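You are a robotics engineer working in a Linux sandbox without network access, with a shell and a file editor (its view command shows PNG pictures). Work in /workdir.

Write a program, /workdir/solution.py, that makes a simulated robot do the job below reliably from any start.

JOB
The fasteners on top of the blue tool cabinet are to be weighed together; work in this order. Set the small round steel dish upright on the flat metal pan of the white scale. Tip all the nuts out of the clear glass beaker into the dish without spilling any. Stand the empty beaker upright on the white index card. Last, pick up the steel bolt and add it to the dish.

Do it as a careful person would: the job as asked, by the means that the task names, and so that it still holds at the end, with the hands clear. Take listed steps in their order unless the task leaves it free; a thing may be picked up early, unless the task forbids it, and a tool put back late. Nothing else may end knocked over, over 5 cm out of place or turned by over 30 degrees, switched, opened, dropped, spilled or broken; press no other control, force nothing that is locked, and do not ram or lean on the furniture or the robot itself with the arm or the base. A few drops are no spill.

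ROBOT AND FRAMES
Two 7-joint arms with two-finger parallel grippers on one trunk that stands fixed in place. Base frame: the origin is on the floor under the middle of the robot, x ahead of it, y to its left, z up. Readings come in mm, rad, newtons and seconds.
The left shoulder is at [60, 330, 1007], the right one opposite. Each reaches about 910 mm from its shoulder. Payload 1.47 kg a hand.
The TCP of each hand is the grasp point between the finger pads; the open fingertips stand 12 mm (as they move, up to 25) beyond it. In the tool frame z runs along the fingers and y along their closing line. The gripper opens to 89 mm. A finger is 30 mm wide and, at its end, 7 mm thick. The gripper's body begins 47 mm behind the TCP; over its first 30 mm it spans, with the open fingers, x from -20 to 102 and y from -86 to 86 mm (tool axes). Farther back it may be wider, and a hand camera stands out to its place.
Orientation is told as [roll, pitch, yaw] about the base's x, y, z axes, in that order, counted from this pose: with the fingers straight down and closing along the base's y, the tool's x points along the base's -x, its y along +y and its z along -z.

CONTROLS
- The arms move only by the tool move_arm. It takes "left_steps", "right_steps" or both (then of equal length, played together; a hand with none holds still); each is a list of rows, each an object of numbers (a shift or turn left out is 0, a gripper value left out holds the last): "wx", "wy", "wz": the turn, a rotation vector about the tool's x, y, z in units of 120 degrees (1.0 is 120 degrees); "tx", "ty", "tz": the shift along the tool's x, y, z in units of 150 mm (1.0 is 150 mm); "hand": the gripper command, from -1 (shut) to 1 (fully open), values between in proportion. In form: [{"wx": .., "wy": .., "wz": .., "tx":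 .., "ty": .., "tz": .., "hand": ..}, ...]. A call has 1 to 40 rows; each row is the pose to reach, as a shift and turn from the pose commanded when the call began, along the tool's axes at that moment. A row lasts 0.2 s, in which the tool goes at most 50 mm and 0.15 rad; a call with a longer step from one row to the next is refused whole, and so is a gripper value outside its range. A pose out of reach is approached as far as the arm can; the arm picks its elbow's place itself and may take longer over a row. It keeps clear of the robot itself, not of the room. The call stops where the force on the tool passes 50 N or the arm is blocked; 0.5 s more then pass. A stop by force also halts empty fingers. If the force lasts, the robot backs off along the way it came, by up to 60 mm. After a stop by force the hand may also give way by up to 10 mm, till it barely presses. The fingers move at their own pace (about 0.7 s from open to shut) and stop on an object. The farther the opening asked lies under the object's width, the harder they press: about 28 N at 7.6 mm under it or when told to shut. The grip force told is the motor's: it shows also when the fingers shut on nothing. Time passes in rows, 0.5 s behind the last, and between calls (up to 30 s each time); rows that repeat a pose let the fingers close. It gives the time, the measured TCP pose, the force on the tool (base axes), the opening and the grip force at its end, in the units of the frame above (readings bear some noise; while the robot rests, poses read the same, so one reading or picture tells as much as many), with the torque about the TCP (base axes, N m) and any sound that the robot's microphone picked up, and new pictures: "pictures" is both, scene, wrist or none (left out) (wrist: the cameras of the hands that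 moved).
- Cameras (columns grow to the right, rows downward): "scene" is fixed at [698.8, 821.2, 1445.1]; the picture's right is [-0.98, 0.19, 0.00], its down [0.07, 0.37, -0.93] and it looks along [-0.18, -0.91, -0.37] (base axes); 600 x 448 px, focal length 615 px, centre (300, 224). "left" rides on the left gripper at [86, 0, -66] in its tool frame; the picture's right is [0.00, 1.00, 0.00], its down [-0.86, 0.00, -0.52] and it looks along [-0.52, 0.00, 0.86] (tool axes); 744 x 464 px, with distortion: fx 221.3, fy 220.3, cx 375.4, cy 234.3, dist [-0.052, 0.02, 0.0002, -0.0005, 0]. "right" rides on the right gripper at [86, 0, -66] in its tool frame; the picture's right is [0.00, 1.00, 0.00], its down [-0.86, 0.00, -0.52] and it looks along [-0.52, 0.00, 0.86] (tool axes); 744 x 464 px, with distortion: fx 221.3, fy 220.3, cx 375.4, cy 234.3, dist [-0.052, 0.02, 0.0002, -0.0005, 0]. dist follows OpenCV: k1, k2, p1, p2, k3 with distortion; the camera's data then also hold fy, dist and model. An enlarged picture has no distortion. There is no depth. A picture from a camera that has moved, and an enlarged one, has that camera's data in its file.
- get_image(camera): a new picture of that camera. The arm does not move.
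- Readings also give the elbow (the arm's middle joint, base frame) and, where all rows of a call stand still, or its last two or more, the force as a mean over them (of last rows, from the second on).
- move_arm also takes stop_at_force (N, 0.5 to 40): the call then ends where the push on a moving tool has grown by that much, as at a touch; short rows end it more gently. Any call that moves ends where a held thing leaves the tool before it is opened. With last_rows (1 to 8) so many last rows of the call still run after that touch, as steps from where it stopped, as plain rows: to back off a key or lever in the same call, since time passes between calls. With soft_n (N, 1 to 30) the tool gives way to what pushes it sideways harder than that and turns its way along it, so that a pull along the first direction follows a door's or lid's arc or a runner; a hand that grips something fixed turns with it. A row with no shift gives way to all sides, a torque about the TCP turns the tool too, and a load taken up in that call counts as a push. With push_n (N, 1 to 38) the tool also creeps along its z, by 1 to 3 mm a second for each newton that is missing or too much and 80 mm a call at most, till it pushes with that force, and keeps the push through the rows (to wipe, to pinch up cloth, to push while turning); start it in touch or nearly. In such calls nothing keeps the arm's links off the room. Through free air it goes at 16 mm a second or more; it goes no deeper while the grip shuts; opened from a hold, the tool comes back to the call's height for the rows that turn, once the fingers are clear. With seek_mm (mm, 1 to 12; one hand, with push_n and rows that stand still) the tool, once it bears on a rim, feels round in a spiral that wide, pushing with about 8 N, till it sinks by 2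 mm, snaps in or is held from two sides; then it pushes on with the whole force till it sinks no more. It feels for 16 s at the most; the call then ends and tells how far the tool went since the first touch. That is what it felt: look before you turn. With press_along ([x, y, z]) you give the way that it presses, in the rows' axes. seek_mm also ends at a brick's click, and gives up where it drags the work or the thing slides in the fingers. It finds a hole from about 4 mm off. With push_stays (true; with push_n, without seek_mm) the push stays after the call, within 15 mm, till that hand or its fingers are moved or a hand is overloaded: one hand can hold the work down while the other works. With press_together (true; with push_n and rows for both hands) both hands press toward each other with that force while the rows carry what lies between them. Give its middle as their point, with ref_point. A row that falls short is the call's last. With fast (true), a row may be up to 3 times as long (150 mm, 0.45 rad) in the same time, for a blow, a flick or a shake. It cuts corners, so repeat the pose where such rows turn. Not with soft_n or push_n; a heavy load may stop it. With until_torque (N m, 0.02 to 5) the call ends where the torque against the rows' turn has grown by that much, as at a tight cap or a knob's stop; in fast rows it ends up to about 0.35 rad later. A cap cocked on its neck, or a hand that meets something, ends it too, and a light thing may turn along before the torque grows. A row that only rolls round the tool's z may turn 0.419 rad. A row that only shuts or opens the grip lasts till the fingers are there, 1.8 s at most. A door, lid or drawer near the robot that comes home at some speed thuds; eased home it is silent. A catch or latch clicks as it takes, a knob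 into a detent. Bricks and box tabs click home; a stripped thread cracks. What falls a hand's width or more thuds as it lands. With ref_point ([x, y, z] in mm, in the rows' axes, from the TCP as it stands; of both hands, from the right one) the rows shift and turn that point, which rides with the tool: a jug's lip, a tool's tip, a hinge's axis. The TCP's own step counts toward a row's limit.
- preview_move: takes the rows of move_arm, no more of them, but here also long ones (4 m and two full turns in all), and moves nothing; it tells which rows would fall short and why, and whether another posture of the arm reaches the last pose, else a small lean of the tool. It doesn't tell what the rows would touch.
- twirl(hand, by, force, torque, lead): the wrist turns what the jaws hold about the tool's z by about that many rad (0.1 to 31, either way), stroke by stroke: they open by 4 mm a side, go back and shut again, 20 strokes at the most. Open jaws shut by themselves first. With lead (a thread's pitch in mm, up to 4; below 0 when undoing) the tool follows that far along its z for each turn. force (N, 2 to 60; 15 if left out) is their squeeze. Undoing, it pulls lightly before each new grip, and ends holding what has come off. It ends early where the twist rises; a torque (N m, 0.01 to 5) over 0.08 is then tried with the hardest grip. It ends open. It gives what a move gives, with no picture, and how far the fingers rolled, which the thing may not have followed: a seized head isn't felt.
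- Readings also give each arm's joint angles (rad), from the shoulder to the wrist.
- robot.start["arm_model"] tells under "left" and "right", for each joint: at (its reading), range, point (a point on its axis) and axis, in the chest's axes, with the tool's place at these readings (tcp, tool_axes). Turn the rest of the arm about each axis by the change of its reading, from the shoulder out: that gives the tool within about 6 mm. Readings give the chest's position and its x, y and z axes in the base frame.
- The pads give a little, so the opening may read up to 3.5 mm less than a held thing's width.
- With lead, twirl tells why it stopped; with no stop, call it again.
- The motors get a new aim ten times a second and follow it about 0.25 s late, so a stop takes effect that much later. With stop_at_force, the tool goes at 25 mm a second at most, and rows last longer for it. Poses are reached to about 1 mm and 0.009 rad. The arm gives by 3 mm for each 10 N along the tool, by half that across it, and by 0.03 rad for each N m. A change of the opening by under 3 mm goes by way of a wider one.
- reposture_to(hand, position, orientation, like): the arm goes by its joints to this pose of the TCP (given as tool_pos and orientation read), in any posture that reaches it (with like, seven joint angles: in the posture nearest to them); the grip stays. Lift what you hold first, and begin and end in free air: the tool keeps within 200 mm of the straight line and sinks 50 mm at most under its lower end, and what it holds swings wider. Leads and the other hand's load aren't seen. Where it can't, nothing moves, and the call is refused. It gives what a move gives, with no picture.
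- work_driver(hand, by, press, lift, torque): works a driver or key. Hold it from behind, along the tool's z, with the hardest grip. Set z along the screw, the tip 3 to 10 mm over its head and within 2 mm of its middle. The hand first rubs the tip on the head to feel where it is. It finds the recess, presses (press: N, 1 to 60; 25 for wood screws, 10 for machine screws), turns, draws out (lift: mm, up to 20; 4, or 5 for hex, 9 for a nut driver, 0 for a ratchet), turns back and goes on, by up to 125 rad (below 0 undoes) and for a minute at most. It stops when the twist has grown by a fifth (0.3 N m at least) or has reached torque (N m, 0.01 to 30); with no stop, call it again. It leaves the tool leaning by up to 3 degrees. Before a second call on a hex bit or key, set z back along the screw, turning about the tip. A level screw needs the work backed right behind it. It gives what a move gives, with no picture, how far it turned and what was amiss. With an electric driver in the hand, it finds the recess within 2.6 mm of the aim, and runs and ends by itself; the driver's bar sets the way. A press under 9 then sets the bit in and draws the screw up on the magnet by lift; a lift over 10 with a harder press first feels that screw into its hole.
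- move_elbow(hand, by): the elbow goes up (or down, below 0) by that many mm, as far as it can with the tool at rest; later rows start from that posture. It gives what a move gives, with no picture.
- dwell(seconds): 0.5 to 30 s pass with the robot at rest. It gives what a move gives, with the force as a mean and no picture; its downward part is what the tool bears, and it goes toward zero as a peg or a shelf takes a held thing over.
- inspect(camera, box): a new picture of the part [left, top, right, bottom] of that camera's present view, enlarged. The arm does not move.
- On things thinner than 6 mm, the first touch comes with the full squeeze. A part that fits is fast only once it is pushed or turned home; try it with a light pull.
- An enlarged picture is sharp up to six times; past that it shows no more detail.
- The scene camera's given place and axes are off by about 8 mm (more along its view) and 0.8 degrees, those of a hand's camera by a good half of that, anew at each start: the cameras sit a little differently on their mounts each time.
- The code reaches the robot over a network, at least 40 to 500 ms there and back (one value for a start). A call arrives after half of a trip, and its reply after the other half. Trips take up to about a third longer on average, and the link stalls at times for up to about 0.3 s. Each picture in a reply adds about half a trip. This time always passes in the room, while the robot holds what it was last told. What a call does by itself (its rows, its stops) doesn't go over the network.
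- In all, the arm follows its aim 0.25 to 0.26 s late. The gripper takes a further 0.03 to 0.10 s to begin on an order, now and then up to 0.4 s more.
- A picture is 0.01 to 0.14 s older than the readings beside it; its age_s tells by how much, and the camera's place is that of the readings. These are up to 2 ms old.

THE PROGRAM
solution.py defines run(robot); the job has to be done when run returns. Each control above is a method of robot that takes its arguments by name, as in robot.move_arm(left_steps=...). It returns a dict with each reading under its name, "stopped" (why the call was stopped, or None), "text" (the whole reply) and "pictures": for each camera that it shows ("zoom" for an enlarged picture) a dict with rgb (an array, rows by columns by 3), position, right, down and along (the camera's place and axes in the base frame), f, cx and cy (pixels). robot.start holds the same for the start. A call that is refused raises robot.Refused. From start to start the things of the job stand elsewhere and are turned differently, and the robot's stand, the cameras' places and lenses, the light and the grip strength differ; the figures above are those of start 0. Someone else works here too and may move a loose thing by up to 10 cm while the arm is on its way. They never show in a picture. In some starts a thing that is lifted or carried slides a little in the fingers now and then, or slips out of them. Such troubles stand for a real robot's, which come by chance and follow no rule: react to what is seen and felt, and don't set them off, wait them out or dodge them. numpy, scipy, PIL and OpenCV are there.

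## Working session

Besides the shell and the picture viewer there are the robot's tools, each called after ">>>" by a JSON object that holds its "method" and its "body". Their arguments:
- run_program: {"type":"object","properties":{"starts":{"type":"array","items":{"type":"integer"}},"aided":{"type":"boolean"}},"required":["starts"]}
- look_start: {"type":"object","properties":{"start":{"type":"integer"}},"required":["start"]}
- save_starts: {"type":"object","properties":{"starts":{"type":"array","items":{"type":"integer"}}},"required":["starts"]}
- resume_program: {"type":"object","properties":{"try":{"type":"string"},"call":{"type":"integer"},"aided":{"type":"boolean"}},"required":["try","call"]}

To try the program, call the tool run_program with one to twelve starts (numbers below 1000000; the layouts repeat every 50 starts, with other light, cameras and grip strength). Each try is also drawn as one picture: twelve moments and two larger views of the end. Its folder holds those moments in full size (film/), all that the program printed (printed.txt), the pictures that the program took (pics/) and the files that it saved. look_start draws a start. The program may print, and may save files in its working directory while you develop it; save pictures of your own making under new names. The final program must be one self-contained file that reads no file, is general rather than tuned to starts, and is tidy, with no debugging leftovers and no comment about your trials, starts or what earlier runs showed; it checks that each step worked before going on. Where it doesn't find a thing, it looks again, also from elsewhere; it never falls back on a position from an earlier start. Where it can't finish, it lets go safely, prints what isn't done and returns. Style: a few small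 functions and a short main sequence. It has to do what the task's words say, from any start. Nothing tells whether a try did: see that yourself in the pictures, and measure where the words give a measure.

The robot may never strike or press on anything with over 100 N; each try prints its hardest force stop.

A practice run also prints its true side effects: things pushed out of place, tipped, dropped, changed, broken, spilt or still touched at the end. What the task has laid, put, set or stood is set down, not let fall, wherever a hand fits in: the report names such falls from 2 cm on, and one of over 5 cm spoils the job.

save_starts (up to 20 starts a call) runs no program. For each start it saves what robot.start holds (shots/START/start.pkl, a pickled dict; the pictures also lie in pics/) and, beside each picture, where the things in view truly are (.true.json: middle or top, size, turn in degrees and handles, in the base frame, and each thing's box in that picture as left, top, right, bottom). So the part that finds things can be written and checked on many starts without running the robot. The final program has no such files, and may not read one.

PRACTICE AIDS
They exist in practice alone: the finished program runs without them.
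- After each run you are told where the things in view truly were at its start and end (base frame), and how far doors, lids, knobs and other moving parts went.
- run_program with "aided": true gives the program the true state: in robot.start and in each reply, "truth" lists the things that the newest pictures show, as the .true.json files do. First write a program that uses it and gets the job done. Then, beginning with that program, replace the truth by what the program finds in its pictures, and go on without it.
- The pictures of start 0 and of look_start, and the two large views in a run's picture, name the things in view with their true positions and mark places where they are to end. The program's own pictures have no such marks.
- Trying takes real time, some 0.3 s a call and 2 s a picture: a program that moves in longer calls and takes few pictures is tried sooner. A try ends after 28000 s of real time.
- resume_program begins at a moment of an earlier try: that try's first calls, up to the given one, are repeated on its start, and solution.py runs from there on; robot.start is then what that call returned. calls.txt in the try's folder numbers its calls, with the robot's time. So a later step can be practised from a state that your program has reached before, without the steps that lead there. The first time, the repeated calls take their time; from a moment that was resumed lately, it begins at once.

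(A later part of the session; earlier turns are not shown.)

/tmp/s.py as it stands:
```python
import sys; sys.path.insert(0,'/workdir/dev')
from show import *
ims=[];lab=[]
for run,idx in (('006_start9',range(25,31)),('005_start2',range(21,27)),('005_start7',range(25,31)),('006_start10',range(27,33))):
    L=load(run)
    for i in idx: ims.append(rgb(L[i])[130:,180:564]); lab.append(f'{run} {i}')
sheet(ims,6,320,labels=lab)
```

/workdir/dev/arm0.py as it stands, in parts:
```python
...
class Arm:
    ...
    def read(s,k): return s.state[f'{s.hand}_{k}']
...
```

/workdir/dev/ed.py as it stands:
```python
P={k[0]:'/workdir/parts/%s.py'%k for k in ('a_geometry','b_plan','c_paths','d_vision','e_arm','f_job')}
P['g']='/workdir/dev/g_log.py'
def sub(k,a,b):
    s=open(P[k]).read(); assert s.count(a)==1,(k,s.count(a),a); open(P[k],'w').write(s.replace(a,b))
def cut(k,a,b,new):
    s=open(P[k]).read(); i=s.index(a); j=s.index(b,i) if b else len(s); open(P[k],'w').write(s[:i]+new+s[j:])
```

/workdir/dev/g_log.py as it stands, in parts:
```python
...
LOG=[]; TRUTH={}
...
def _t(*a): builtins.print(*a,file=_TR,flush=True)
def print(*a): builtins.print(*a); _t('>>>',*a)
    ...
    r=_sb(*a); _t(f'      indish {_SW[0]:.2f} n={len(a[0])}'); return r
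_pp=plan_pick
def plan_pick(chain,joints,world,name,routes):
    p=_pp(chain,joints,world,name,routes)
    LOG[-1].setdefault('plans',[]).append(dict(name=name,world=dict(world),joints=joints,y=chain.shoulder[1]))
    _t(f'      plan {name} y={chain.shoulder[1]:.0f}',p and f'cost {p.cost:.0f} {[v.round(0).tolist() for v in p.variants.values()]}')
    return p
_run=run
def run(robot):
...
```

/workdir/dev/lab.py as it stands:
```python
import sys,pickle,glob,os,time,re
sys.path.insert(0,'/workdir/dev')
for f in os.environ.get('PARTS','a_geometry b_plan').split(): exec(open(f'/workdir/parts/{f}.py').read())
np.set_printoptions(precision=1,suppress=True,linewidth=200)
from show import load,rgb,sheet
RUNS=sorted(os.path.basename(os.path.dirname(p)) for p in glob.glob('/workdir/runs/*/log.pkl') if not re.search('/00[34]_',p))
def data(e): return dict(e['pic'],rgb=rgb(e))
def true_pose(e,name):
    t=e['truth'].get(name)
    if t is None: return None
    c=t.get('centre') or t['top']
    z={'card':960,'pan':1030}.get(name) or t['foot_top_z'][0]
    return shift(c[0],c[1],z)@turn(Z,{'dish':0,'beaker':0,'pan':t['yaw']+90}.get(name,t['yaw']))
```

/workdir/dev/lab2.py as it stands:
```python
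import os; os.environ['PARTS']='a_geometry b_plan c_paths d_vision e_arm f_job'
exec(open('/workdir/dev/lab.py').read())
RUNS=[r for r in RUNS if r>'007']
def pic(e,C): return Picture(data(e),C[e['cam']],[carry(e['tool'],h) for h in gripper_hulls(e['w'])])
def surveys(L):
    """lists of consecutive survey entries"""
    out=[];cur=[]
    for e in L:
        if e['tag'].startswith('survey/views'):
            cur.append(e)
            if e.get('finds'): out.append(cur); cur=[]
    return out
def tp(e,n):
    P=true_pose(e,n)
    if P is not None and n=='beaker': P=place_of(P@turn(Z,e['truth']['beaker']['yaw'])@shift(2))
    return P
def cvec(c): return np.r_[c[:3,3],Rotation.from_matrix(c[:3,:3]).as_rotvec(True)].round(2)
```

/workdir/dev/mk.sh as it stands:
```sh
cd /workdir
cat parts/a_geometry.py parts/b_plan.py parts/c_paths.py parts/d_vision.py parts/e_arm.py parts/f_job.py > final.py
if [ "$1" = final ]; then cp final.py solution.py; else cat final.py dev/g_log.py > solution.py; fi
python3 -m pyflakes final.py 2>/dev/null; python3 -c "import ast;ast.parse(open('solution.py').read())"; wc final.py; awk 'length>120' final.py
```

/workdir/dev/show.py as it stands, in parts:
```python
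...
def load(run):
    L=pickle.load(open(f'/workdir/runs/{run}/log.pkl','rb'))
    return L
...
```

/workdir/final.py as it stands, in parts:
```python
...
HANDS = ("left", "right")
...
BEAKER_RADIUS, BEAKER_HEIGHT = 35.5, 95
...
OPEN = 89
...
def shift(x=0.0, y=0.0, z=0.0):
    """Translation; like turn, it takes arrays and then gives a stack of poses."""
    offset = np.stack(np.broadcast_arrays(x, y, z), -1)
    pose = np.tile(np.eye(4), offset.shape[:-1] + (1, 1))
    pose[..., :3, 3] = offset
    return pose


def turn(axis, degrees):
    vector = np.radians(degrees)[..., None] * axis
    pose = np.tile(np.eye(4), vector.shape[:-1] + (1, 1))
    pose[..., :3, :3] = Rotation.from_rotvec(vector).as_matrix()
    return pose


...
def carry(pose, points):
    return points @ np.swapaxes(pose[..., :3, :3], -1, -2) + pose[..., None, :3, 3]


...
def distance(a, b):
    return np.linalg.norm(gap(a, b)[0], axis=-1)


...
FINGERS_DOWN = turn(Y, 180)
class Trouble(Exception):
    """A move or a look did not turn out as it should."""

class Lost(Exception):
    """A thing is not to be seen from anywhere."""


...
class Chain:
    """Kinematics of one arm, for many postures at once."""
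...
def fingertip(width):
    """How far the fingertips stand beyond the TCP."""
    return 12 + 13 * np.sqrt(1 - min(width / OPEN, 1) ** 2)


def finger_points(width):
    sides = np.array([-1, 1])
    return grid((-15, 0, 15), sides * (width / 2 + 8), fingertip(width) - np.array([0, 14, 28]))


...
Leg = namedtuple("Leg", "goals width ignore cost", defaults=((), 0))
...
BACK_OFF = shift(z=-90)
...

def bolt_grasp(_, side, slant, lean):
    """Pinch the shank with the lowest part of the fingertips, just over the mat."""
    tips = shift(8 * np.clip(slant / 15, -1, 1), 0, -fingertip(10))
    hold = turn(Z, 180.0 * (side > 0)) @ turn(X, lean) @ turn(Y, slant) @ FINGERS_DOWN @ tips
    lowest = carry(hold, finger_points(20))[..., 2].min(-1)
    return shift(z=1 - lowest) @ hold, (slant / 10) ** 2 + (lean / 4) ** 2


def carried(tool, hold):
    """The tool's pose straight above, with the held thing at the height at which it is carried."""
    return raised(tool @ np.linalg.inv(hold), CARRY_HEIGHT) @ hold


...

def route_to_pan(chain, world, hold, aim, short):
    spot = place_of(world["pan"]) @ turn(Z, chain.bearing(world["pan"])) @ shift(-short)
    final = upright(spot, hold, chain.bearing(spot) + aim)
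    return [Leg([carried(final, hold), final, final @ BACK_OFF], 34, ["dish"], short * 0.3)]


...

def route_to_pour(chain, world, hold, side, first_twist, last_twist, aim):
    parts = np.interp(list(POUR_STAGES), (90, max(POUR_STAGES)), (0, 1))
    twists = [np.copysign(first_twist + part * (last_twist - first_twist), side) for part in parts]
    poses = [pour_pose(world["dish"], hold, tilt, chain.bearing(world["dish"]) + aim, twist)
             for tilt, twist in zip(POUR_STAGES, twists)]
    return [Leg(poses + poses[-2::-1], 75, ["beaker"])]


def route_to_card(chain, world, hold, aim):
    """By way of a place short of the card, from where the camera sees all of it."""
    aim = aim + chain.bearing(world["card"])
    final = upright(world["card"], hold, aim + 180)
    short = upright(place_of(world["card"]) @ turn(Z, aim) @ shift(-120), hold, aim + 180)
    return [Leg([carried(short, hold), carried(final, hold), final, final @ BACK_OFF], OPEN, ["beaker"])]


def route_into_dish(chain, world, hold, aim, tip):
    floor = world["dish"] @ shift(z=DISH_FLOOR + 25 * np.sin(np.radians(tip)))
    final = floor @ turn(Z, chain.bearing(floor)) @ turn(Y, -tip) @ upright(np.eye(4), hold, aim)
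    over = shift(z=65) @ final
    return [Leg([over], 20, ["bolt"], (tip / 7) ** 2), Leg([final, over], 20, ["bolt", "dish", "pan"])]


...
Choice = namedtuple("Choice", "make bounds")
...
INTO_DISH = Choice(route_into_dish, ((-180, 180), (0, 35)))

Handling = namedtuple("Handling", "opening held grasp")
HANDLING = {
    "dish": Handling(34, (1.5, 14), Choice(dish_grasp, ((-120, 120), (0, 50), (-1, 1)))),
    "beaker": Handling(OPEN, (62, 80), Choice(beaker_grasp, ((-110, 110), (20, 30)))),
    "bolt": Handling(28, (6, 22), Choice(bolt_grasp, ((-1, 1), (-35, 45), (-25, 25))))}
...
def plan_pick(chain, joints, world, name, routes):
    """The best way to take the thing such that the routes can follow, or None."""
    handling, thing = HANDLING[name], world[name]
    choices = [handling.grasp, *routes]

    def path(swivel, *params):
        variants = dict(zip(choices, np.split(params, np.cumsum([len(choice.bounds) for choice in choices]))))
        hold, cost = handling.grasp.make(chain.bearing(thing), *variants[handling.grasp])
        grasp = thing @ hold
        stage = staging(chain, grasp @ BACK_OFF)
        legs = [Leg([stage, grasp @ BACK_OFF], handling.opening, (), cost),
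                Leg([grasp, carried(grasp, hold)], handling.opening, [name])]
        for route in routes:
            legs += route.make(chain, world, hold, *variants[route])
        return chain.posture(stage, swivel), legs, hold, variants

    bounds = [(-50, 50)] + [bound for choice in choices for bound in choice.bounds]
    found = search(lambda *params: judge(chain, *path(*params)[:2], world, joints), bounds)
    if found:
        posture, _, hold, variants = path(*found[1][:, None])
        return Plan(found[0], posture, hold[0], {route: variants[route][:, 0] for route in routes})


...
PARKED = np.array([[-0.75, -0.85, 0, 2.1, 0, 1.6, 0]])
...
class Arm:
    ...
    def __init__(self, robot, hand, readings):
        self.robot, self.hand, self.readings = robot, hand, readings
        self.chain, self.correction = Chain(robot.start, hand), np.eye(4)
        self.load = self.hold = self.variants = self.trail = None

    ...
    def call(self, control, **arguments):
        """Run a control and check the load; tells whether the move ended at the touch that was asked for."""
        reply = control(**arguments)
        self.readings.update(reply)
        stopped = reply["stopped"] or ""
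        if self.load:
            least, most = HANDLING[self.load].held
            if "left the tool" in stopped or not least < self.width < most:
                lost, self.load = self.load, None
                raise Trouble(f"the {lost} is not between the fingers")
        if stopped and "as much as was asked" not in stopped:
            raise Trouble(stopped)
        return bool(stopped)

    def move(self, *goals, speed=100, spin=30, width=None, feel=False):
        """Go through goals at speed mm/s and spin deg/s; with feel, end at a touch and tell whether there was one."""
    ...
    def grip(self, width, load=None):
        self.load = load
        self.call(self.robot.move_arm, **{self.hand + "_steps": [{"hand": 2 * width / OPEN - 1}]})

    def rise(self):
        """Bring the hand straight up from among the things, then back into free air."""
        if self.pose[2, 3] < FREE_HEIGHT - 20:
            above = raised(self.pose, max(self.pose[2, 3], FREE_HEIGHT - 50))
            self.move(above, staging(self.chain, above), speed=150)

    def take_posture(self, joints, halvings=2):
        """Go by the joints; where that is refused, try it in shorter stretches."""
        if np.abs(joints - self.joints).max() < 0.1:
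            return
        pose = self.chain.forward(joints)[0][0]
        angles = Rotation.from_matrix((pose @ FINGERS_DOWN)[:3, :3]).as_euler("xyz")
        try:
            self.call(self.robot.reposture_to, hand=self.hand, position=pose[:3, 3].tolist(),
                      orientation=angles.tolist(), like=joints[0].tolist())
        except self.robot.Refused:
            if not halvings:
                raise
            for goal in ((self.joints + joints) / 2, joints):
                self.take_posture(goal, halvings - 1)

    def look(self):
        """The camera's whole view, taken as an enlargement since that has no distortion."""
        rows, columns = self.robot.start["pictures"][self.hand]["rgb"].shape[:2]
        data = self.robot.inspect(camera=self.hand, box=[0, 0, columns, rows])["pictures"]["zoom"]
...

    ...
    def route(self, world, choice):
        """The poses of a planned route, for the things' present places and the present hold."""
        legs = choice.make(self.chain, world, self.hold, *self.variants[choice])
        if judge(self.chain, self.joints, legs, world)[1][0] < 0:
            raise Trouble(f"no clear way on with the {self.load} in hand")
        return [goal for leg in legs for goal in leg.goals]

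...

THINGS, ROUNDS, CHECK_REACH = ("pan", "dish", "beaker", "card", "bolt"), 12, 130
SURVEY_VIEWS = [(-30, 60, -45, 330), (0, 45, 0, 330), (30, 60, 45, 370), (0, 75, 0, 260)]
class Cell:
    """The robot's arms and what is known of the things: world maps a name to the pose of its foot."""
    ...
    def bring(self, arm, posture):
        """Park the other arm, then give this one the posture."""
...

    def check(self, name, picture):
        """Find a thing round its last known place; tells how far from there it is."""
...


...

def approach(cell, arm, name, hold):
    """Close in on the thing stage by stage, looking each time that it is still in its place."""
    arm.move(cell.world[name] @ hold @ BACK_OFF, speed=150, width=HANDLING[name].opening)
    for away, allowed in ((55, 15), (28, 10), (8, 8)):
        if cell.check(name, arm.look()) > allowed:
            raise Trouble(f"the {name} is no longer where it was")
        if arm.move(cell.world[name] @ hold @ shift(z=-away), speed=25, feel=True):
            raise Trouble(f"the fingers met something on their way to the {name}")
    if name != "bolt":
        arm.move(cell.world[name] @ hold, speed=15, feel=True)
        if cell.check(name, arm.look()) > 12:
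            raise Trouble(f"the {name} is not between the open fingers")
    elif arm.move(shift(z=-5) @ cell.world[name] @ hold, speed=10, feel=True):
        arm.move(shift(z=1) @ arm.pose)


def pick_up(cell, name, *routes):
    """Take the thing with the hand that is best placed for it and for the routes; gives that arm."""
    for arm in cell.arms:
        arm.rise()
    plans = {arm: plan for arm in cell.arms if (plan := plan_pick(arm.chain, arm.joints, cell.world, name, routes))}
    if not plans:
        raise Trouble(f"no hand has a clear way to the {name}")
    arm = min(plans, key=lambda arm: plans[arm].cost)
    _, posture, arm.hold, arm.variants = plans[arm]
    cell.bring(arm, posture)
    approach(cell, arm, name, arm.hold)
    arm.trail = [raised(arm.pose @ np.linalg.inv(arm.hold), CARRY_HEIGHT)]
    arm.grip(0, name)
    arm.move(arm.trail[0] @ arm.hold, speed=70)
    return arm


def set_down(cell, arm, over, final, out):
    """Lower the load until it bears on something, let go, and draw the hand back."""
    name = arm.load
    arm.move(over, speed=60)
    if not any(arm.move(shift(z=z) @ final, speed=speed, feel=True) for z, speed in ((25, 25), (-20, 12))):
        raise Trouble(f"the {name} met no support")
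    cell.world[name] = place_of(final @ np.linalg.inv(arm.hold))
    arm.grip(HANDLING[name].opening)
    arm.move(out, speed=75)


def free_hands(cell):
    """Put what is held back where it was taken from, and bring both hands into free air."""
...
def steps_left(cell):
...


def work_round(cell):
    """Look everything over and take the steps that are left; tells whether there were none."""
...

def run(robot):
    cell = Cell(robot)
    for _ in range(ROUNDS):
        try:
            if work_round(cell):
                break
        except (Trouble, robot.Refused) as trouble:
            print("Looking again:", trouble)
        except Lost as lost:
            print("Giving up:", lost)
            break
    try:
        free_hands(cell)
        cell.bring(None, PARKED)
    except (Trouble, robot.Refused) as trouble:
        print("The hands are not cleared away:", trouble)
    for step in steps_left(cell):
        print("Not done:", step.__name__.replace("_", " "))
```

```bash
cd /workdir && for r in 69 72 73; do echo == $r; grep "~ bolt\|>>>\|find bolt n=[128][ 46]\|/grip" runs/013_start$r/trace.txt | grep -v "dish_on" | sed 's/ q \[[^]]*\]//; s/\.0\([],]\)/\1/g; s/ t=.*//; s/add_bolt.//; s/pick_up.//; s/^      //; s/Looking again: //; s/find bolt //; s/ F \[[^]]*\]//' | cut -c1-70 | awk '{printf "%s | ", $0} /^>>> [^d]/{print ""}' | cut -c1-420 | head -8; done
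```

```text
== 69
n=1 0.64 [585, -16, 960] yaw 32 err 1  | n=1 0.65 [586, -16, 960] yaw 35 err 0  | n=1 0.54 [584, -18, 960] yaw 36 err 3  | #54 123.6 grip l [581, -15.9, 989.8] w 10.0   | ~ bolt [588, -14, 1098] yaw -145.0 tilt 1 | ~ bolt [600, 38, 1101] yaw -141.0 tilt 1 | >>> drop at [ 595.   39. 1124.] | #57 129.4 _carry/grip l [595.3, 38.5, 1123.2] w 88.8  ['heard: thud'] | ~ bolt [636, -2, 969] yaw -167.0 tilt 0 | >>> the bolt i
n=8 0.71 [636, -3, 960] yaw 12 err 1  | n=1 0.75 [641, -1, 960] yaw 13 err 5  | n=1 0.77 [643, -0, 960] yaw 13 err 8  | n=1 0.76 [645, -0, 960] yaw 14 err 9  | #87 198.1 grip l [640, -1.6, 999.4] w 0.0 STOPPED stopped in row 1 (le | >>> the bolt is not between the fingers | 
n=8 0.72 [638, -1, 960] yaw 15 err 2  | n=1 0.80 [636, -2, 960] yaw 18 err 1  | n=1 0.78 [635, -2, 960] yaw 17 err 1  | n=1 0.77 [636, -2, 960] yaw 17 err 1  | #116 259.8 grip r [636.6, -3.3, 989.8] w 9.6   | ~ bolt [635, -3, 1100] yaw -165.0 tilt 1 | ~ bolt [634, 61, 1107] yaw -163.0 tilt 7 | >>> drop at [ 632.   57. 1129.] | #119 265.7 _carry/grip r [632.2, 58.2, 1128.1] w 88.9   | ~ bolt [625, 87, 1039] yaw -106.0
n=8 0.76 [627, 92, 1030] yaw 72 err 5  | n=1 0.73 [624, 86, 1030] yaw 71 err 1  | n=1 0.73 [625, 88, 1030] yaw 73 err 1  | n=1 0.73 [625, 87, 1030] yaw 71 err 0  | #150 341.9 grip l [621.9, 87.6, 1059.4] w 9.7   | ~ bolt [624, 86, 1041] yaw -109.0 tilt 6 | ~ bolt [623, 88, 1102] yaw -109.0 tilt 6 | ~ bolt [623, 93, 1103] yaw -108.0 tilt 6 | >>> drop at [ 621.   95. 1121.] | #153 346.2 _carry/grip l [620.8, 94.7, 1121
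n=8 0.78 [607, 88, 1030] yaw 78 err 4  | n=1 0.69 [608, 93, 1030] yaw 79 err 9  | n=1 0.73 [607, 86, 1030] yaw 80 err 2  | n=1 0.75 [608, 90, 1030] yaw 77 err 6  | #183 420.3 grip l [605.5, 90.7, 1058.2] w 10.0   | ~ bolt [606, 84, 1040] yaw -103.0 tilt 10 | ~ bolt [605, 84, 1101] yaw -103.0 tilt 11 | ~ bolt [608, 96, 1103] yaw -102.0 tilt 11 | >>> drop at [ 608.  104. 1121.] | #186 424.7 _carry/grip l [607.5, 102.5,
n=8 0.79 [635, 89, 1030] yaw 63 err 7  | n=1 0.97 [636, 89, 1030] yaw 57 err 7  | n=1 0.95 [637, 90, 1030] yaw 56 err 9  | n=1 0.84 [633, 83, 1030] yaw 62 err 1  | >>> the bolt is no longer where it was | 
n=8 0.80 [635, 88, 1030] yaw 63 err 6  | n=1 0.81 [634, 89, 1030] yaw 61 err 6  | n=1 0.86 [634, 89, 1030] yaw 62 err 6  | n=1 0.87 [635, 89, 1030] yaw 62 err 7  | #242 573.5 grip l [631.5, 92.2, 1061.7] w 18.1   | ~ bolt [631, 83, 1036] yaw -119.0 tilt 112 | ~ bolt [630, 81, 1092] yaw -120.0 tilt 109 | ~ bolt [655, 207, 1053] yaw -114.0 tilt 33 | >>> the bolt is not between the fingers | 
>>> stopped in row 1 (left hand): the held thing left the tool; the co | 
== 72
n=1 0.75 [539, 4, 960] yaw 26 err 1  | n=1 0.75 [539, 4, 960] yaw 27 err 1  | n=1 0.66 [539, 4, 960] yaw 26 err 1  | #54 112.2 grip l [540.6, 3.4, 988.7] w 9.4   | ~ bolt [539, 4, 1098] yaw -155.0 tilt 1 | ~ bolt [552, 61, 1104] yaw -139.0 tilt 1 | >>> drop at [ 553.   60. 1124.] | #57 117.5 _carry/grip l [553.7, 60.2, 1124.3] w 88.5   | ~ bolt [567, 8, 967] yaw -107.0 tilt 60 | >>> the bolt is not between the finger
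n=8 0.79 [568, 8, 960] yaw 76 err 2  | n=1 0.78 [569, 7, 960] yaw 77 err 3  | n=1 0.82 [568, 6, 960] yaw 77 err 2  | n=1 0.81 [569, 7, 960] yaw 76 err 3  | #86 170.8 grip r [571.9, 7.3, 990] w 9.9   | ~ bolt [569, 8, 968] yaw -108.0 tilt 48 | ~ bolt [569, 8, 1097] yaw -108.0 tilt 48 | ~ bolt [571, 59, 1105] yaw -120.0 tilt 48 | >>> drop at [ 573.   57. 1126.] | #89 176.1 _carry/grip r [572.7, 56.2, 1126.4] w 89.1   |
n=8 0.76 [513, -40, 960] yaw -13 err 2  | n=1 0.67 [509, -38, 960] yaw -9 err 3  | n=1 0.68 [509, -38, 960] yaw -9 err 3  | n=1 0.63 [511, -38, 960] yaw -12 err 2  | >>> the fingers met something on their way to the bolt | 
n=8 0.76 [512, -39, 960] yaw -13 err 1  | n=1 0.70 [507, -37, 960] yaw -9 err 6  | n=1 0.69 [506, -37, 960] yaw -8 err 6  | n=1 0.64 [504, -36, 960] yaw -10 err 9  | >>> the fingers met something on their way to the bolt | 
n=8 0.76 [513, -40, 960] yaw -13 err 2  | n=1 0.69 [507, -37, 960] yaw -9 err 6  | n=1 0.70 [506, -37, 960] yaw -8 err 6  | n=1 0.64 [505, -37, 960] yaw -8 err 7  | >>> the fingers met something on their way to the bolt | 
n=8 0.75 [512, -39, 960] yaw -13 err 1  | n=1 0.68 [510, -38, 960] yaw -9 err 3  | n=1 0.68 [509, -38, 960] yaw -9 err 3  | n=1 0.65 [507, -37, 960] yaw -10 err 6  | >>> the fingers met something on their way to the bolt | 
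n=8 0.75 [513, -40, 960] yaw -13 err 2  | n=1 0.68 [508, -38, 960] yaw -9 err 4  | n=1 0.69 [507, -37, 960] yaw -8 err 6  | n=1 0.62 [504, -36, 960] yaw -10 err 9  | >>> the fingers met something on their way to the bolt | 
n=8 0.75 [512, -39, 960] yaw -13 err 1  | n=1 0.67 [510, -37, 960] yaw -9 err 4  | n=1 0.67 [509, -38, 960] yaw -8 err 3  | n=1 0.67 [511, -38, 960] yaw -12 err 2  | >>> the fingers met something on their way to the bolt | 
== 73
n=1 0.72 [494, -183, 960] yaw 13 err 2  | n=1 0.72 [494, -183, 960] yaw 13 err 2  | n=1 0.69 [494, -182, 960] yaw 14 err 2  | #54 118.8 grip l [488.4, -180.5, 992.6] w 9.3   | ~ bolt [496, -183, 1097] yaw 11.0 tilt 0 | ~ bolt [581, 52, 1109] yaw 39.0 tilt 0 | >>> drop at [ 574.   51. 1133.] | #57 126.3 _carry/grip l [573.3, 51, 1133] w 88.4  ['heard: thud'] | ~ bolt [639, 7, 966] yaw 4.0 tilt 120 | >>> the bolt is no
n=8 0.73 [638, 10, 960] yaw 8 err 3  | n=1 0.74 [637, 9, 960] yaw 5 err 3  | n=1 0.75 [637, 9, 960] yaw 6 err 3  | n=1 0.71 [637, 9, 960] yaw 6 err 3  | #86 183.2 grip r [637.7, 4.9, 991.3] w 9.5   | ~ bolt [638, 7, 1096] yaw 4.0 tilt 120 | ~ bolt [636, 85, 1108] yaw 9.0 tilt 124 | >>> drop at [ 631.   80. 1132.] | #89 189.0 _carry/grip r [631.3, 80.4, 1132.9] w 88.7   | ~ bolt [646, 111, 1039] yaw 7.0 tilt 0 | >>> t
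n=8 0.61 [646, 108, 1030] yaw 11 err 3  | >>> no hand has a clear way to the bolt | 
n=8 0.62 [646, 108, 1030] yaw 11 err 3  | >>> no hand has a clear way to the bolt | 
n=8 0.60 [646, 108, 1030] yaw 12 err 3  | >>> no hand has a clear way to the bolt | 
n=8 0.64 [647, 108, 1030] yaw 11 err 4  | >>> no hand has a clear way to the bolt | 
n=8 0.62 [646, 108, 1030] yaw 11 err 3  | >>> no hand has a clear way to the bolt | 
n=8 0.60 [646, 108, 1030] yaw 9 err 3  | >>> no hand has a clear way to the bolt | 
```

```bash
cd /workdir && python3 - <<'EOF'
exec(open('dev/ed.py').read())
cut('c','def bolt_grasp','def carried','''def bolt_grasp(yaw, width, _, side, slant, lean, offset):
    """Pinch the bolt across its shank (yaw 0) or by its ends, with the fingertips just over the ground."""
    tips = shift(offset, 0, -fingertip(width))
    hold = turn(Z, yaw + 180.0 * (side > 0)) @ turn(X, lean) @ turn(Y, slant) @ FINGERS_DOWN @ tips
    lowest = carry(hold, finger_points(width + 10))[..., 2].min(-1)
    return shift(z=1 - lowest) @ hold, yaw / 4 + (slant / 10) ** 2 + (offset / 4) ** 2 + (lowest / 2.5) ** 4


''')
sub('c','def route_to_pan(chain, world, hold, aim, short):','def route_to_pan(chain, world, hold, opening, aim, short):')
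sub('c','final @ BACK_OFF], 34, ["dish"]','final @ BACK_OFF], opening, ["dish"]')
sub('c','def route_to_pour(chain, world, hold, side,','def route_to_pour(chain, world, hold, _, side,')
sub('c','[Leg(poses + poses[-2::-1], 75, ["beaker"])]','[Leg(poses + poses[-2::-1], 2 * BEAKER_RADIUS + 4, ["beaker"])]')
sub('c','def route_to_card(chain, world, hold, aim):','def route_to_card(chain, world, hold, opening, aim):')
sub('c','final @ BACK_OFF], OPEN, ["beaker"])]','final @ BACK_OFF], opening, ["beaker"])]')
sub('c','def route_into_dish(chain, world, hold, aim, tip):','def route_into_dish(chain, world, hold, opening, aim, tip):')
sub('c','[Leg([over], 20, ["bolt"], (tip / 7) ** 2), Leg([final, over], 20, [','[Leg([over], opening, ["bolt"], (tip / 7) ** 2), Leg([final, over], opening, [')
cut('c','Handling = namedtuple','    choices = [','''# The ways to take the things: how far the fingers open for it, and between which widths they close on it.
Handling = namedtuple("Handling", "name opening held grasp")
HANDLINGS = [
    Handling("dish", 34, (1.5, 14), Choice(dish_grasp, ((-120, 120), (0, 50), (-1, 1)))),
    Handling("beaker", OPEN, (62, 80), Choice(beaker_grasp, ((-110, 110), (20, 30)))),
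    Handling("bolt", 28, (6, 22), Choice(partial(bolt_grasp, 0, 10), ((-1, 1), (-35, 45), (-12, 12), (-9, 9)))),
    Handling("bolt", 78, (46, 66), Choice(partial(bolt_grasp, 90, 56), ((-1, 1), (-35, 45), (-2, 2), (-12, 12))))]

Plan = namedtuple("Plan", "cost handling posture hold variants")


def plan_pick(chain, joints, world, handling, routes):
    """The best way to take a thing such that the routes can follow, or None."""
    name, opening, thing = handling.name, handling.opening, world[handling.name]
''')
sub('c','''        legs = [Leg([stage, grasp @ BACK_OFF], handling.opening, (), cost),
                Leg([grasp, carried(grasp, hold)], handling.opening, [name])]
''','''        legs = [Leg([stage, grasp @ BACK_OFF], opening, (), cost), Leg([grasp, carried(grasp, hold)], opening, [name])]
''')
sub('c','route.make(chain, world, hold, *variants[route])','route.make(chain, world, hold, opening, *variants[route])')
sub('c','return Plan(found[0], posture,','return Plan(found[0], handling, posture,')
sub('e','self.load = self.hold = self.variants = self.trail = None','self.load = self.handling = self.hold = self.variants = self.trail = None')
sub('e','least, most = HANDLING[self.load].held','least, most = self.handling.held')
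sub('e','choice.make(self.chain, world, self.hold, *self.variants[choice])','choice.make(self.chain, world, self.hold, self.handling.opening, *self.variants[choice])')
cut('f','def approach','    arm.trail = [raised','''def approach(cell, arm):
    """Close in on the thing stage by stage, looking each time that it is still in its place."""
    name, opening, held, _ = arm.handling
    arm.move(cell.world[name] @ arm.hold @ BACK_OFF, speed=150, width=opening)
    for away, allowed in ((55, 15), (28, 12), (8, 10)):
        if cell.check(name, arm.look()) > allowed:
            raise Trouble(f"the {name} is no longer where it was")
        if arm.move(cell.world[name] @ arm.hold @ shift(z=-away), speed=25, feel=True):
            raise Trouble(f"the fingers met something on their way to the {name}")
    if name != "bolt":
        arm.move(cell.world[name] @ arm.hold, speed=15, feel=True)
        if cell.check(name, arm.look()) > 12:
            raise Trouble(f"the {name} is not between the open fingers")
    elif arm.move(shift(z=-7) @ cell.world[name] @ arm.hold, speed=10, feel=True):
        arm.move(shift(z=0.5 + fingertip(held[0]) - fingertip(opening)) @ arm.pose)


def pick_up(cell, name, *routes):
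    """Take the thing with the hand that is best placed for it and for the routes; gives that arm."""
    for arm in cell.arms:
        arm.rise()
    plans = [(plan, arm) for arm in cell.arms for handling in HANDLINGS if handling.name == name
             if (plan := plan_pick(arm.chain, arm.joints, cell.world, handling, routes))]
    if not plans:
        raise Trouble(f"no hand has a clear way to the {name}")
    plan, arm = min(plans, key=lambda option: option[0].cost)
    arm.handling, arm.hold, arm.variants = plan.handling, plan.hold, plan.variants
    cell.bring(arm, plan.posture)
    approach(cell, arm)
''')
sub('f','arm.grip(HANDLING[name].opening)','arm.grip(arm.handling.opening)')
cut('f','def run(robot):',None,'''def withdraw(cell):
    """Let go of what is still held and park both arms."""
    for _ in range(3):
        try:
            free_hands(cell)
            return cell.bring(None, PARKED)
        except (Trouble, cell.Refused) as trouble:
            print("The hands are not cleared away yet:", trouble)


def run(robot):
    cell = Cell(robot)
    for _ in range(ROUNDS):
        try:
            if work_round(cell):
                break
        except (Trouble, robot.Refused) as trouble:
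            print("Looking again:", trouble)
        except Lost as lost:
            print("Giving up:", lost)
            break
    withdraw(cell)
    for step in steps_left(cell):
        print("Not done:", step.__name__.replace("_", " "))
''')
# a refusal becomes a Trouble where it arises
sub('f','except (Trouble, cell.Refused) as','except Trouble as')
sub('f','except (Trouble, robot.Refused) as','except Trouble as')
sub('e','''        reply = control(**arguments)
''','''        try:
            reply = control(**arguments)
        except self.robot.Refused as refusal:
            raise Refusal(refusal) from None
''')
sub('e','''        except self.robot.Refused:
            if not halvings''','''        except Refusal:
            if not halvings''')
sub('a','''class Lost(Exception):''','''class Refusal(Trouble):
    """The robot would not make a move."""


class Lost(Exception):''')
sub('f','"card", "bolt"), 12, 130','"card", "bolt"), 15, 130')
cut('g','_pp=plan_pick','_run=run','''_pp=plan_pick
def plan_pick(chain,joints,world,handling,routes):
    p=_pp(chain,joints,world,handling,routes); name=handling.name
    LOG[-1].setdefault('plans',[]).append(dict(name=name,world=dict(world),joints=joints,y=chain.shoulder[1]))
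    _t(f'      plan {name} {handling.opening} y={chain.shoulder[1]:.0f}',p and f'cost {p.cost:.0f} z {p.hold[:3,2].round(2).tolist()} {[v.round(0).tolist() for v in p.variants.values()]}')
    return p
''')
EOF
sh dev/mk.sh
cat > /tmp/t5.py <<'EOF'
exec(open('/workdir/dev/lab2.py').read())
def options(st,w,J):
    out=[]
    for h in HANDS:
        ch=Chain(st,h)
        for H in HANDLINGS[2:]:
            p=plan_pick(ch,J.get(ch.shoulder[1],PARKED),w,H,(INTO_DISH,))
            out.append(p and f"{p.cost:.0f}({np.degrees(np.arccos(-p.hold[2,2])):.0f})")
    return out
for run in RUNS:
    if not run.startswith(('009','010','013')): continue
    L=load(run); st=pickle.load(open(f'/workdir/runs/{run}/model.pkl','rb')); seen=[]
    for e in L:
        ps=[p for p in e.get('plans',[]) if p['name']=='bolt']
        if ps and not any(distance(ps[0]['world']['bolt'],s)<12 for s in seen):
            w=ps[0]['world']; seen.append(w['bolt'])
            if run.startswith('013') and len(seen)==1: continue
            t0=time.time(); print(run[9:],w['bolt'][:3,3].round(0),options(st,w,{p['y']:p['joints'] for p in ps}),round(time.time()-t0))
EOF
OMP_NUM_THREADS=1 timeout 570 python3 /tmp/t5.py
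```

```text
 1136  6377 52079 final.py
15 [492.  87. 960.] ['7(8)', '50(11)', '33(12)', '65(24)'] 13
23 [ 495. -182.  960.] ['30(18)', '70(21)', '24(21)', '80(21)'] 14
24 [438. 146. 960.] ['9(4)', '72(9)', '20(9)', '80(14)'] 11
25 [516. 194. 960.] ['9(7)', '30(9)', '127(26)', '54(24)'] 14
26 [642. -70. 960.] ['27(33)', '95(45)', '39(12)', '102(45)'] 16
27 [494.  -3. 960.] ['8(7)', '59(21)', '37(31)', '86(29)'] 13
27 [546. 175. 960.] ['25(12)', '81(9)', '46(34)', None] 17
28 [497.  11. 960.] ['6(4)', '58(5)', '26(23)', '77(18)'] 16
29 [468. 170. 960.] ['54(12)', '63(13)', None, '84(30)'] 14
50 [488. -81. 960.] ['8(6)', '34(5)', '25(18)', '53(23)'] 13
51 [519.  75. 960.] ['6(4)', '55(9)', '38(30)', '77(36)'] 10
52 [500. -18. 960.] ['4(0)', '42(3)', '15(14)', '45(9)'] 12
52 [490. -94. 960.] ['7(7)', '46(8)', '20(14)', '56(19)'] 12
53 [455.  45. 960.] ['7(8)', '28(8)', '18(11)', '39(15)'] 15
55 [588.   9. 960.] ['24(27)', None, '32(21)', None] 15
56 [586. -31. 960.] ['12(12)', '34(12)', '31(13)', '60(8)'] 11
57 [ 413. -358.  960.] ['46(45)', None, '9(11)', '62(5)'] 11
58 [537. 126. 960.] ['12(10)', '42(20)', '33(34)', None] 14
59 [518.  14. 960.] ['6(7)', None, '26(10)', '100(30)'] 14
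60 [422. 106. 960.] ['38(7)', '49(1)', '57(22)', '65(23)'] 13
61 [673. -91. 960.] [None, '71(30)', '15(20)', '73(24)'] 18
69 [636.  -3. 960.] ['34(21)', '62(18)', '35(16)', None] 17
69 [ 627.   92. 1030.] ['37(9)', None, '57(31)', None] 14
69 [ 607.   88. 1030.] ['35(7)', None, '56(32)', None] 15
71 [741. -98. 960.] [None, None, None, None] 18
72 [568.   8. 960.] ['16(8)', None, '19(12)', None] 14
72 [513. -40. 960.] ['114(39)', '43(19)', '110(45)', '73(3)'] 12
73 [638.  10. 960.] ['46(22)', '80(16)', '42(18)', '85(27)'] 12
73 [ 646.  108. 1030.] [None, '63(16)', None, None] 11
```

```bash
cd /workdir && ls && wc -l parts/*.py final.py solution.py && cat dev/mk.sh && cat dev/h_fault.py && cat dev/g_log.py
```

```text
dev
final.py
old
parts
pics
runs
shots
solution.py
start0
   113 parts/a_geometry.py
   161 parts/b_plan.py
   144 parts/c_paths.py
   343 parts/d_vision.py
   118 parts/e_arm.py
   257 parts/f_job.py
  1136 final.py
  1234 solution.py
  3506 total
cd /workdir
cat parts/a_geometry.py parts/b_plan.py parts/c_paths.py parts/d_vision.py parts/e_arm.py parts/f_job.py > final.py
if [ "$1" = final ]; then cp final.py solution.py; else cat final.py dev/g_log.py > solution.py; fi
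python3 -m pyflakes final.py 2>/dev/null; python3 -c "import ast;ast.parse(open('solution.py').read())"; wc final.py; awk 'length>120' final.py

# ---- fault injection (development only): the bolt is let go on its way to the dish
_RNG=np.random.default_rng()
_steps=steps_left
def steps_left(cell): return [s for s in _steps(cell) if s not in (pour_nuts,stand_beaker_on_card)]
_ca=Arm.carry_along; _DROPS=[0]
def _carry(self,world,choice):
    if self.load=='bolt' and _DROPS[0]<4:
        goal=self.route(world,choice)[0]
        ps=[p for p in between(self.pose,goal,40) if 95<np.hypot(*(p[:2,3]-world["dish"][:2,3]))<175]
        if ps:
            _DROPS[0]+=1; p=ps[_RNG.integers(len(ps))]
            self.move(p); _t('>>> drop at',p[:3,3].round(0)); self.grip(OPEN,'bolt')
    _ca(self,world,choice)
Arm.carry_along=_carry

# ======== development only ========
import pickle
np.set_printoptions(precision=1,suppress=True,linewidth=220)
LOG=[]; TRUTH={}
import builtins
_TR=open('trace.txt','w')
def _t(*a): builtins.print(*a,file=_TR,flush=True)
def print(*a): builtins.print(*a); _t('>>>',*a)
NAMES={'steel parts dish':'dish','lab beaker':'beaker','card':'card','bolt':'bolt','bench scale pan':'pan'}
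def _truth(r):
    nuts=[]
    for t in r.get('truth') or []:
        n=NAMES.get(t['name'])
        if t['name']=='nut': nuts.append([int(v) for v in t['centre']])
        if n:
            c=t.get('centre') or t['top']; o=TRUTH.get(n)
            if o and (np.linalg.norm(np.subtract(c,o.get('centre') or o['top']))>2.5 or abs(t.get('tilt',0)-o.get('tilt',0))>2): _t('      ~',n,[int(v) for v in c],'yaw',t['yaw'],'tilt',t.get('tilt'))
            TRUTH[n]=t
    if nuts and nuts!=TRUTH.get('nuts'):
        TRUTH['nuts']=nuts
        if r.get('pictures'): _t('      ~ nuts',nuts)
class _Spy:
    def __init__(s,robot): s._r=robot; s.start=robot.start; s.Refused=robot.Refused; s.n=0; s.last=dict(robot.start); _truth(robot.start)
    def __getattr__(s,k):
        f=getattr(s._r,k)
        def g(**kw):
            import sys
            fr=sys._getframe(1); names=[]
            while fr and fr.f_code.co_name!='run': names.append(fr.f_code.co_name); fr=fr.f_back
            tag='/'.join(n for n in names[::-1] if n not in('call','work_round','<listcomp>','<genexpr>','move','look'))
            s.n+=1
            try: r=f(**kw)
            except s.Refused as ex:
                _t(f'#{s.n} {tag} REFUSED {ex}',{a:b for a,b in kw.items() if 'steps' not in a}); builtins.print('refused',tag); s.n-=1; raise
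            s.last.update(r)
            h=kw.get('hand') or kw.get('camera') or ('left' if 'left_steps' in kw else 'right')
            if k in('inspect','get_image'):
                p=list(r['pictures'].values())[0]
                pose=shift(*s.last[h+'_tool_pos']) if h!='scene' else np.eye(4)
                if h!='scene': pose[:3,:3]=Rotation.from_euler('xyz',s.last[h+'_orientation']).as_matrix(); pose=pose@FINGERS_DOWN
                _truth(r)
                LOG.append(dict(call=s.n,tag=tag,cam=h,pic=p,tool=pose,w=s.last.get(h+'_gripper_width'),truth=dict(TRUTH),clock=s.last['clock']))
                _t(f"#{s.n} pic{len(LOG)-1} {tag} {h} f={p['f']:.0f}")
            else:
                extra=[l for l in r['text'].split('\n') if not l.startswith(('left_','right_','chest','clock','left joints','right joints','stopped in row'))]
                st=r['stopped'] and ('TOUCH' if 'as much as was asked' in r['stopped'] else 'STOPPED '+r['stopped'])
                _t(f"#{s.n} {r.get('clock')} {tag} {h[0]} {r.get(h+'_tool_pos')} F {r.get(h+'_contact_force')} w {r.get(h+'_gripper_width')} q {np.round(r.get(h+'_joint angles',[]),1).tolist()} {st or ''} {extra or ''}")
                if st and st!='TOUCH' and 'left the tool' not in st or extra and not st: builtins.print(s.n,tag,st,extra)
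                _truth(r)
            return r
        return g
_find=find
def find(name,pictures,world,near,reach):
    import time; t0=time.time(); msg=''; ok=False; w0=dict(world)
    seek,least=SEEKERS[name]
    score,pose=seek(pictures,world,near,reach); ok=score>least
    msg+=f' {score:.2f} {pose[:3,3].round(0).tolist()} yaw {heading(pose[:3,0]):.0f}'
    if ok: world[name]=pose
    t=TRUTH.get(name); err=''
    if t: err=' err %.0f'%np.hypot(*(pose[:2,3]-(t.get('centre') or t['top'])[:2]))
    LOG[-1].setdefault('finds',[]).append(dict(name=name,n=len(pictures),world=w0,near=near,reach=reach,score=score,pose=pose,ok=ok,corr=pictures[-1].correction.copy()))
    _t(f'      find {name} n={len(pictures)}{msg}{err} {"" if ok else "NOT FOUND"} t={time.time()-t0:.1f}')
    return ok
_settle=settle
_ALL=[]
def settle(*a,**k):
    r=_settle(*a,**k); _ALL.append(r[0]); return r
_see=see_hold
def see_hold(picture,name,tool,hold):
    _ALL.clear(); h0=_see(picture,name,tool,hold); h=hold if h0 is None else h0; P=tool@np.linalg.inv(h)
    LOG[-1]['hold']=(name,hold,h,max(_ALL),picture.correction.copy())
    _t(f'      hold {name} {max(_ALL):.2f} change {gap(hold,h)[0].round(0).tolist()} {np.degrees(gap(hold,h)[1]).round(0).tolist()} foot {P[:3,3].round(0).tolist()} tilt {np.degrees(np.arccos(min(P[2,2],1))):.0f}')
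    return h0
_sweep=sweep
def sweep(*a):
    global _SW
    _SW=_sweep(*a); return _SW
_sn,_sb=shows_nut,shows_bolt
def shows_nut(*a):
    r=_sn(*a); _t(f'      nut {_SW[0]:.2f}'); return r
def shows_bolt(*a):
    r=_sb(*a); _t(f'      indish {_SW[0]:.2f} n={len(a[0])}'); return r
_pp=plan_pick
def plan_pick(chain,joints,world,handling,routes):
    p=_pp(chain,joints,world,handling,routes); name=handling.name
    LOG[-1].setdefault('plans',[]).append(dict(name=name,world=dict(world),joints=joints,y=chain.shoulder[1]))
    _t(f'      plan {name} {handling.opening} y={chain.shoulder[1]:.0f}',p and f'cost {p.cost:.0f} z {p.hold[:3,2].round(2).tolist()} {[v.round(0).tolist() for v in p.variants.values()]}')
    return p
_run=run
def run(robot):
    try: _run(_Spy(robot))
    finally:
        if TRUTH.get('dish'):
            c=TRUTH['dish']['centre']; _t('END nuts',[[int(np.hypot(n[0]-c[0],n[1]-c[1])),n[2]] for n in TRUTH.get('nuts',[])])
        for e in LOG: e['pic']=dict(e['pic'],rgb=cv2.imencode('.png',e['pic']['rgb'])[1])
        pickle.dump({k:robot.start[k] for k in ('arm_model','chest position')},open('model.pkl','wb'))
        pickle.dump(LOG,open('log.pkl','wb'))
```

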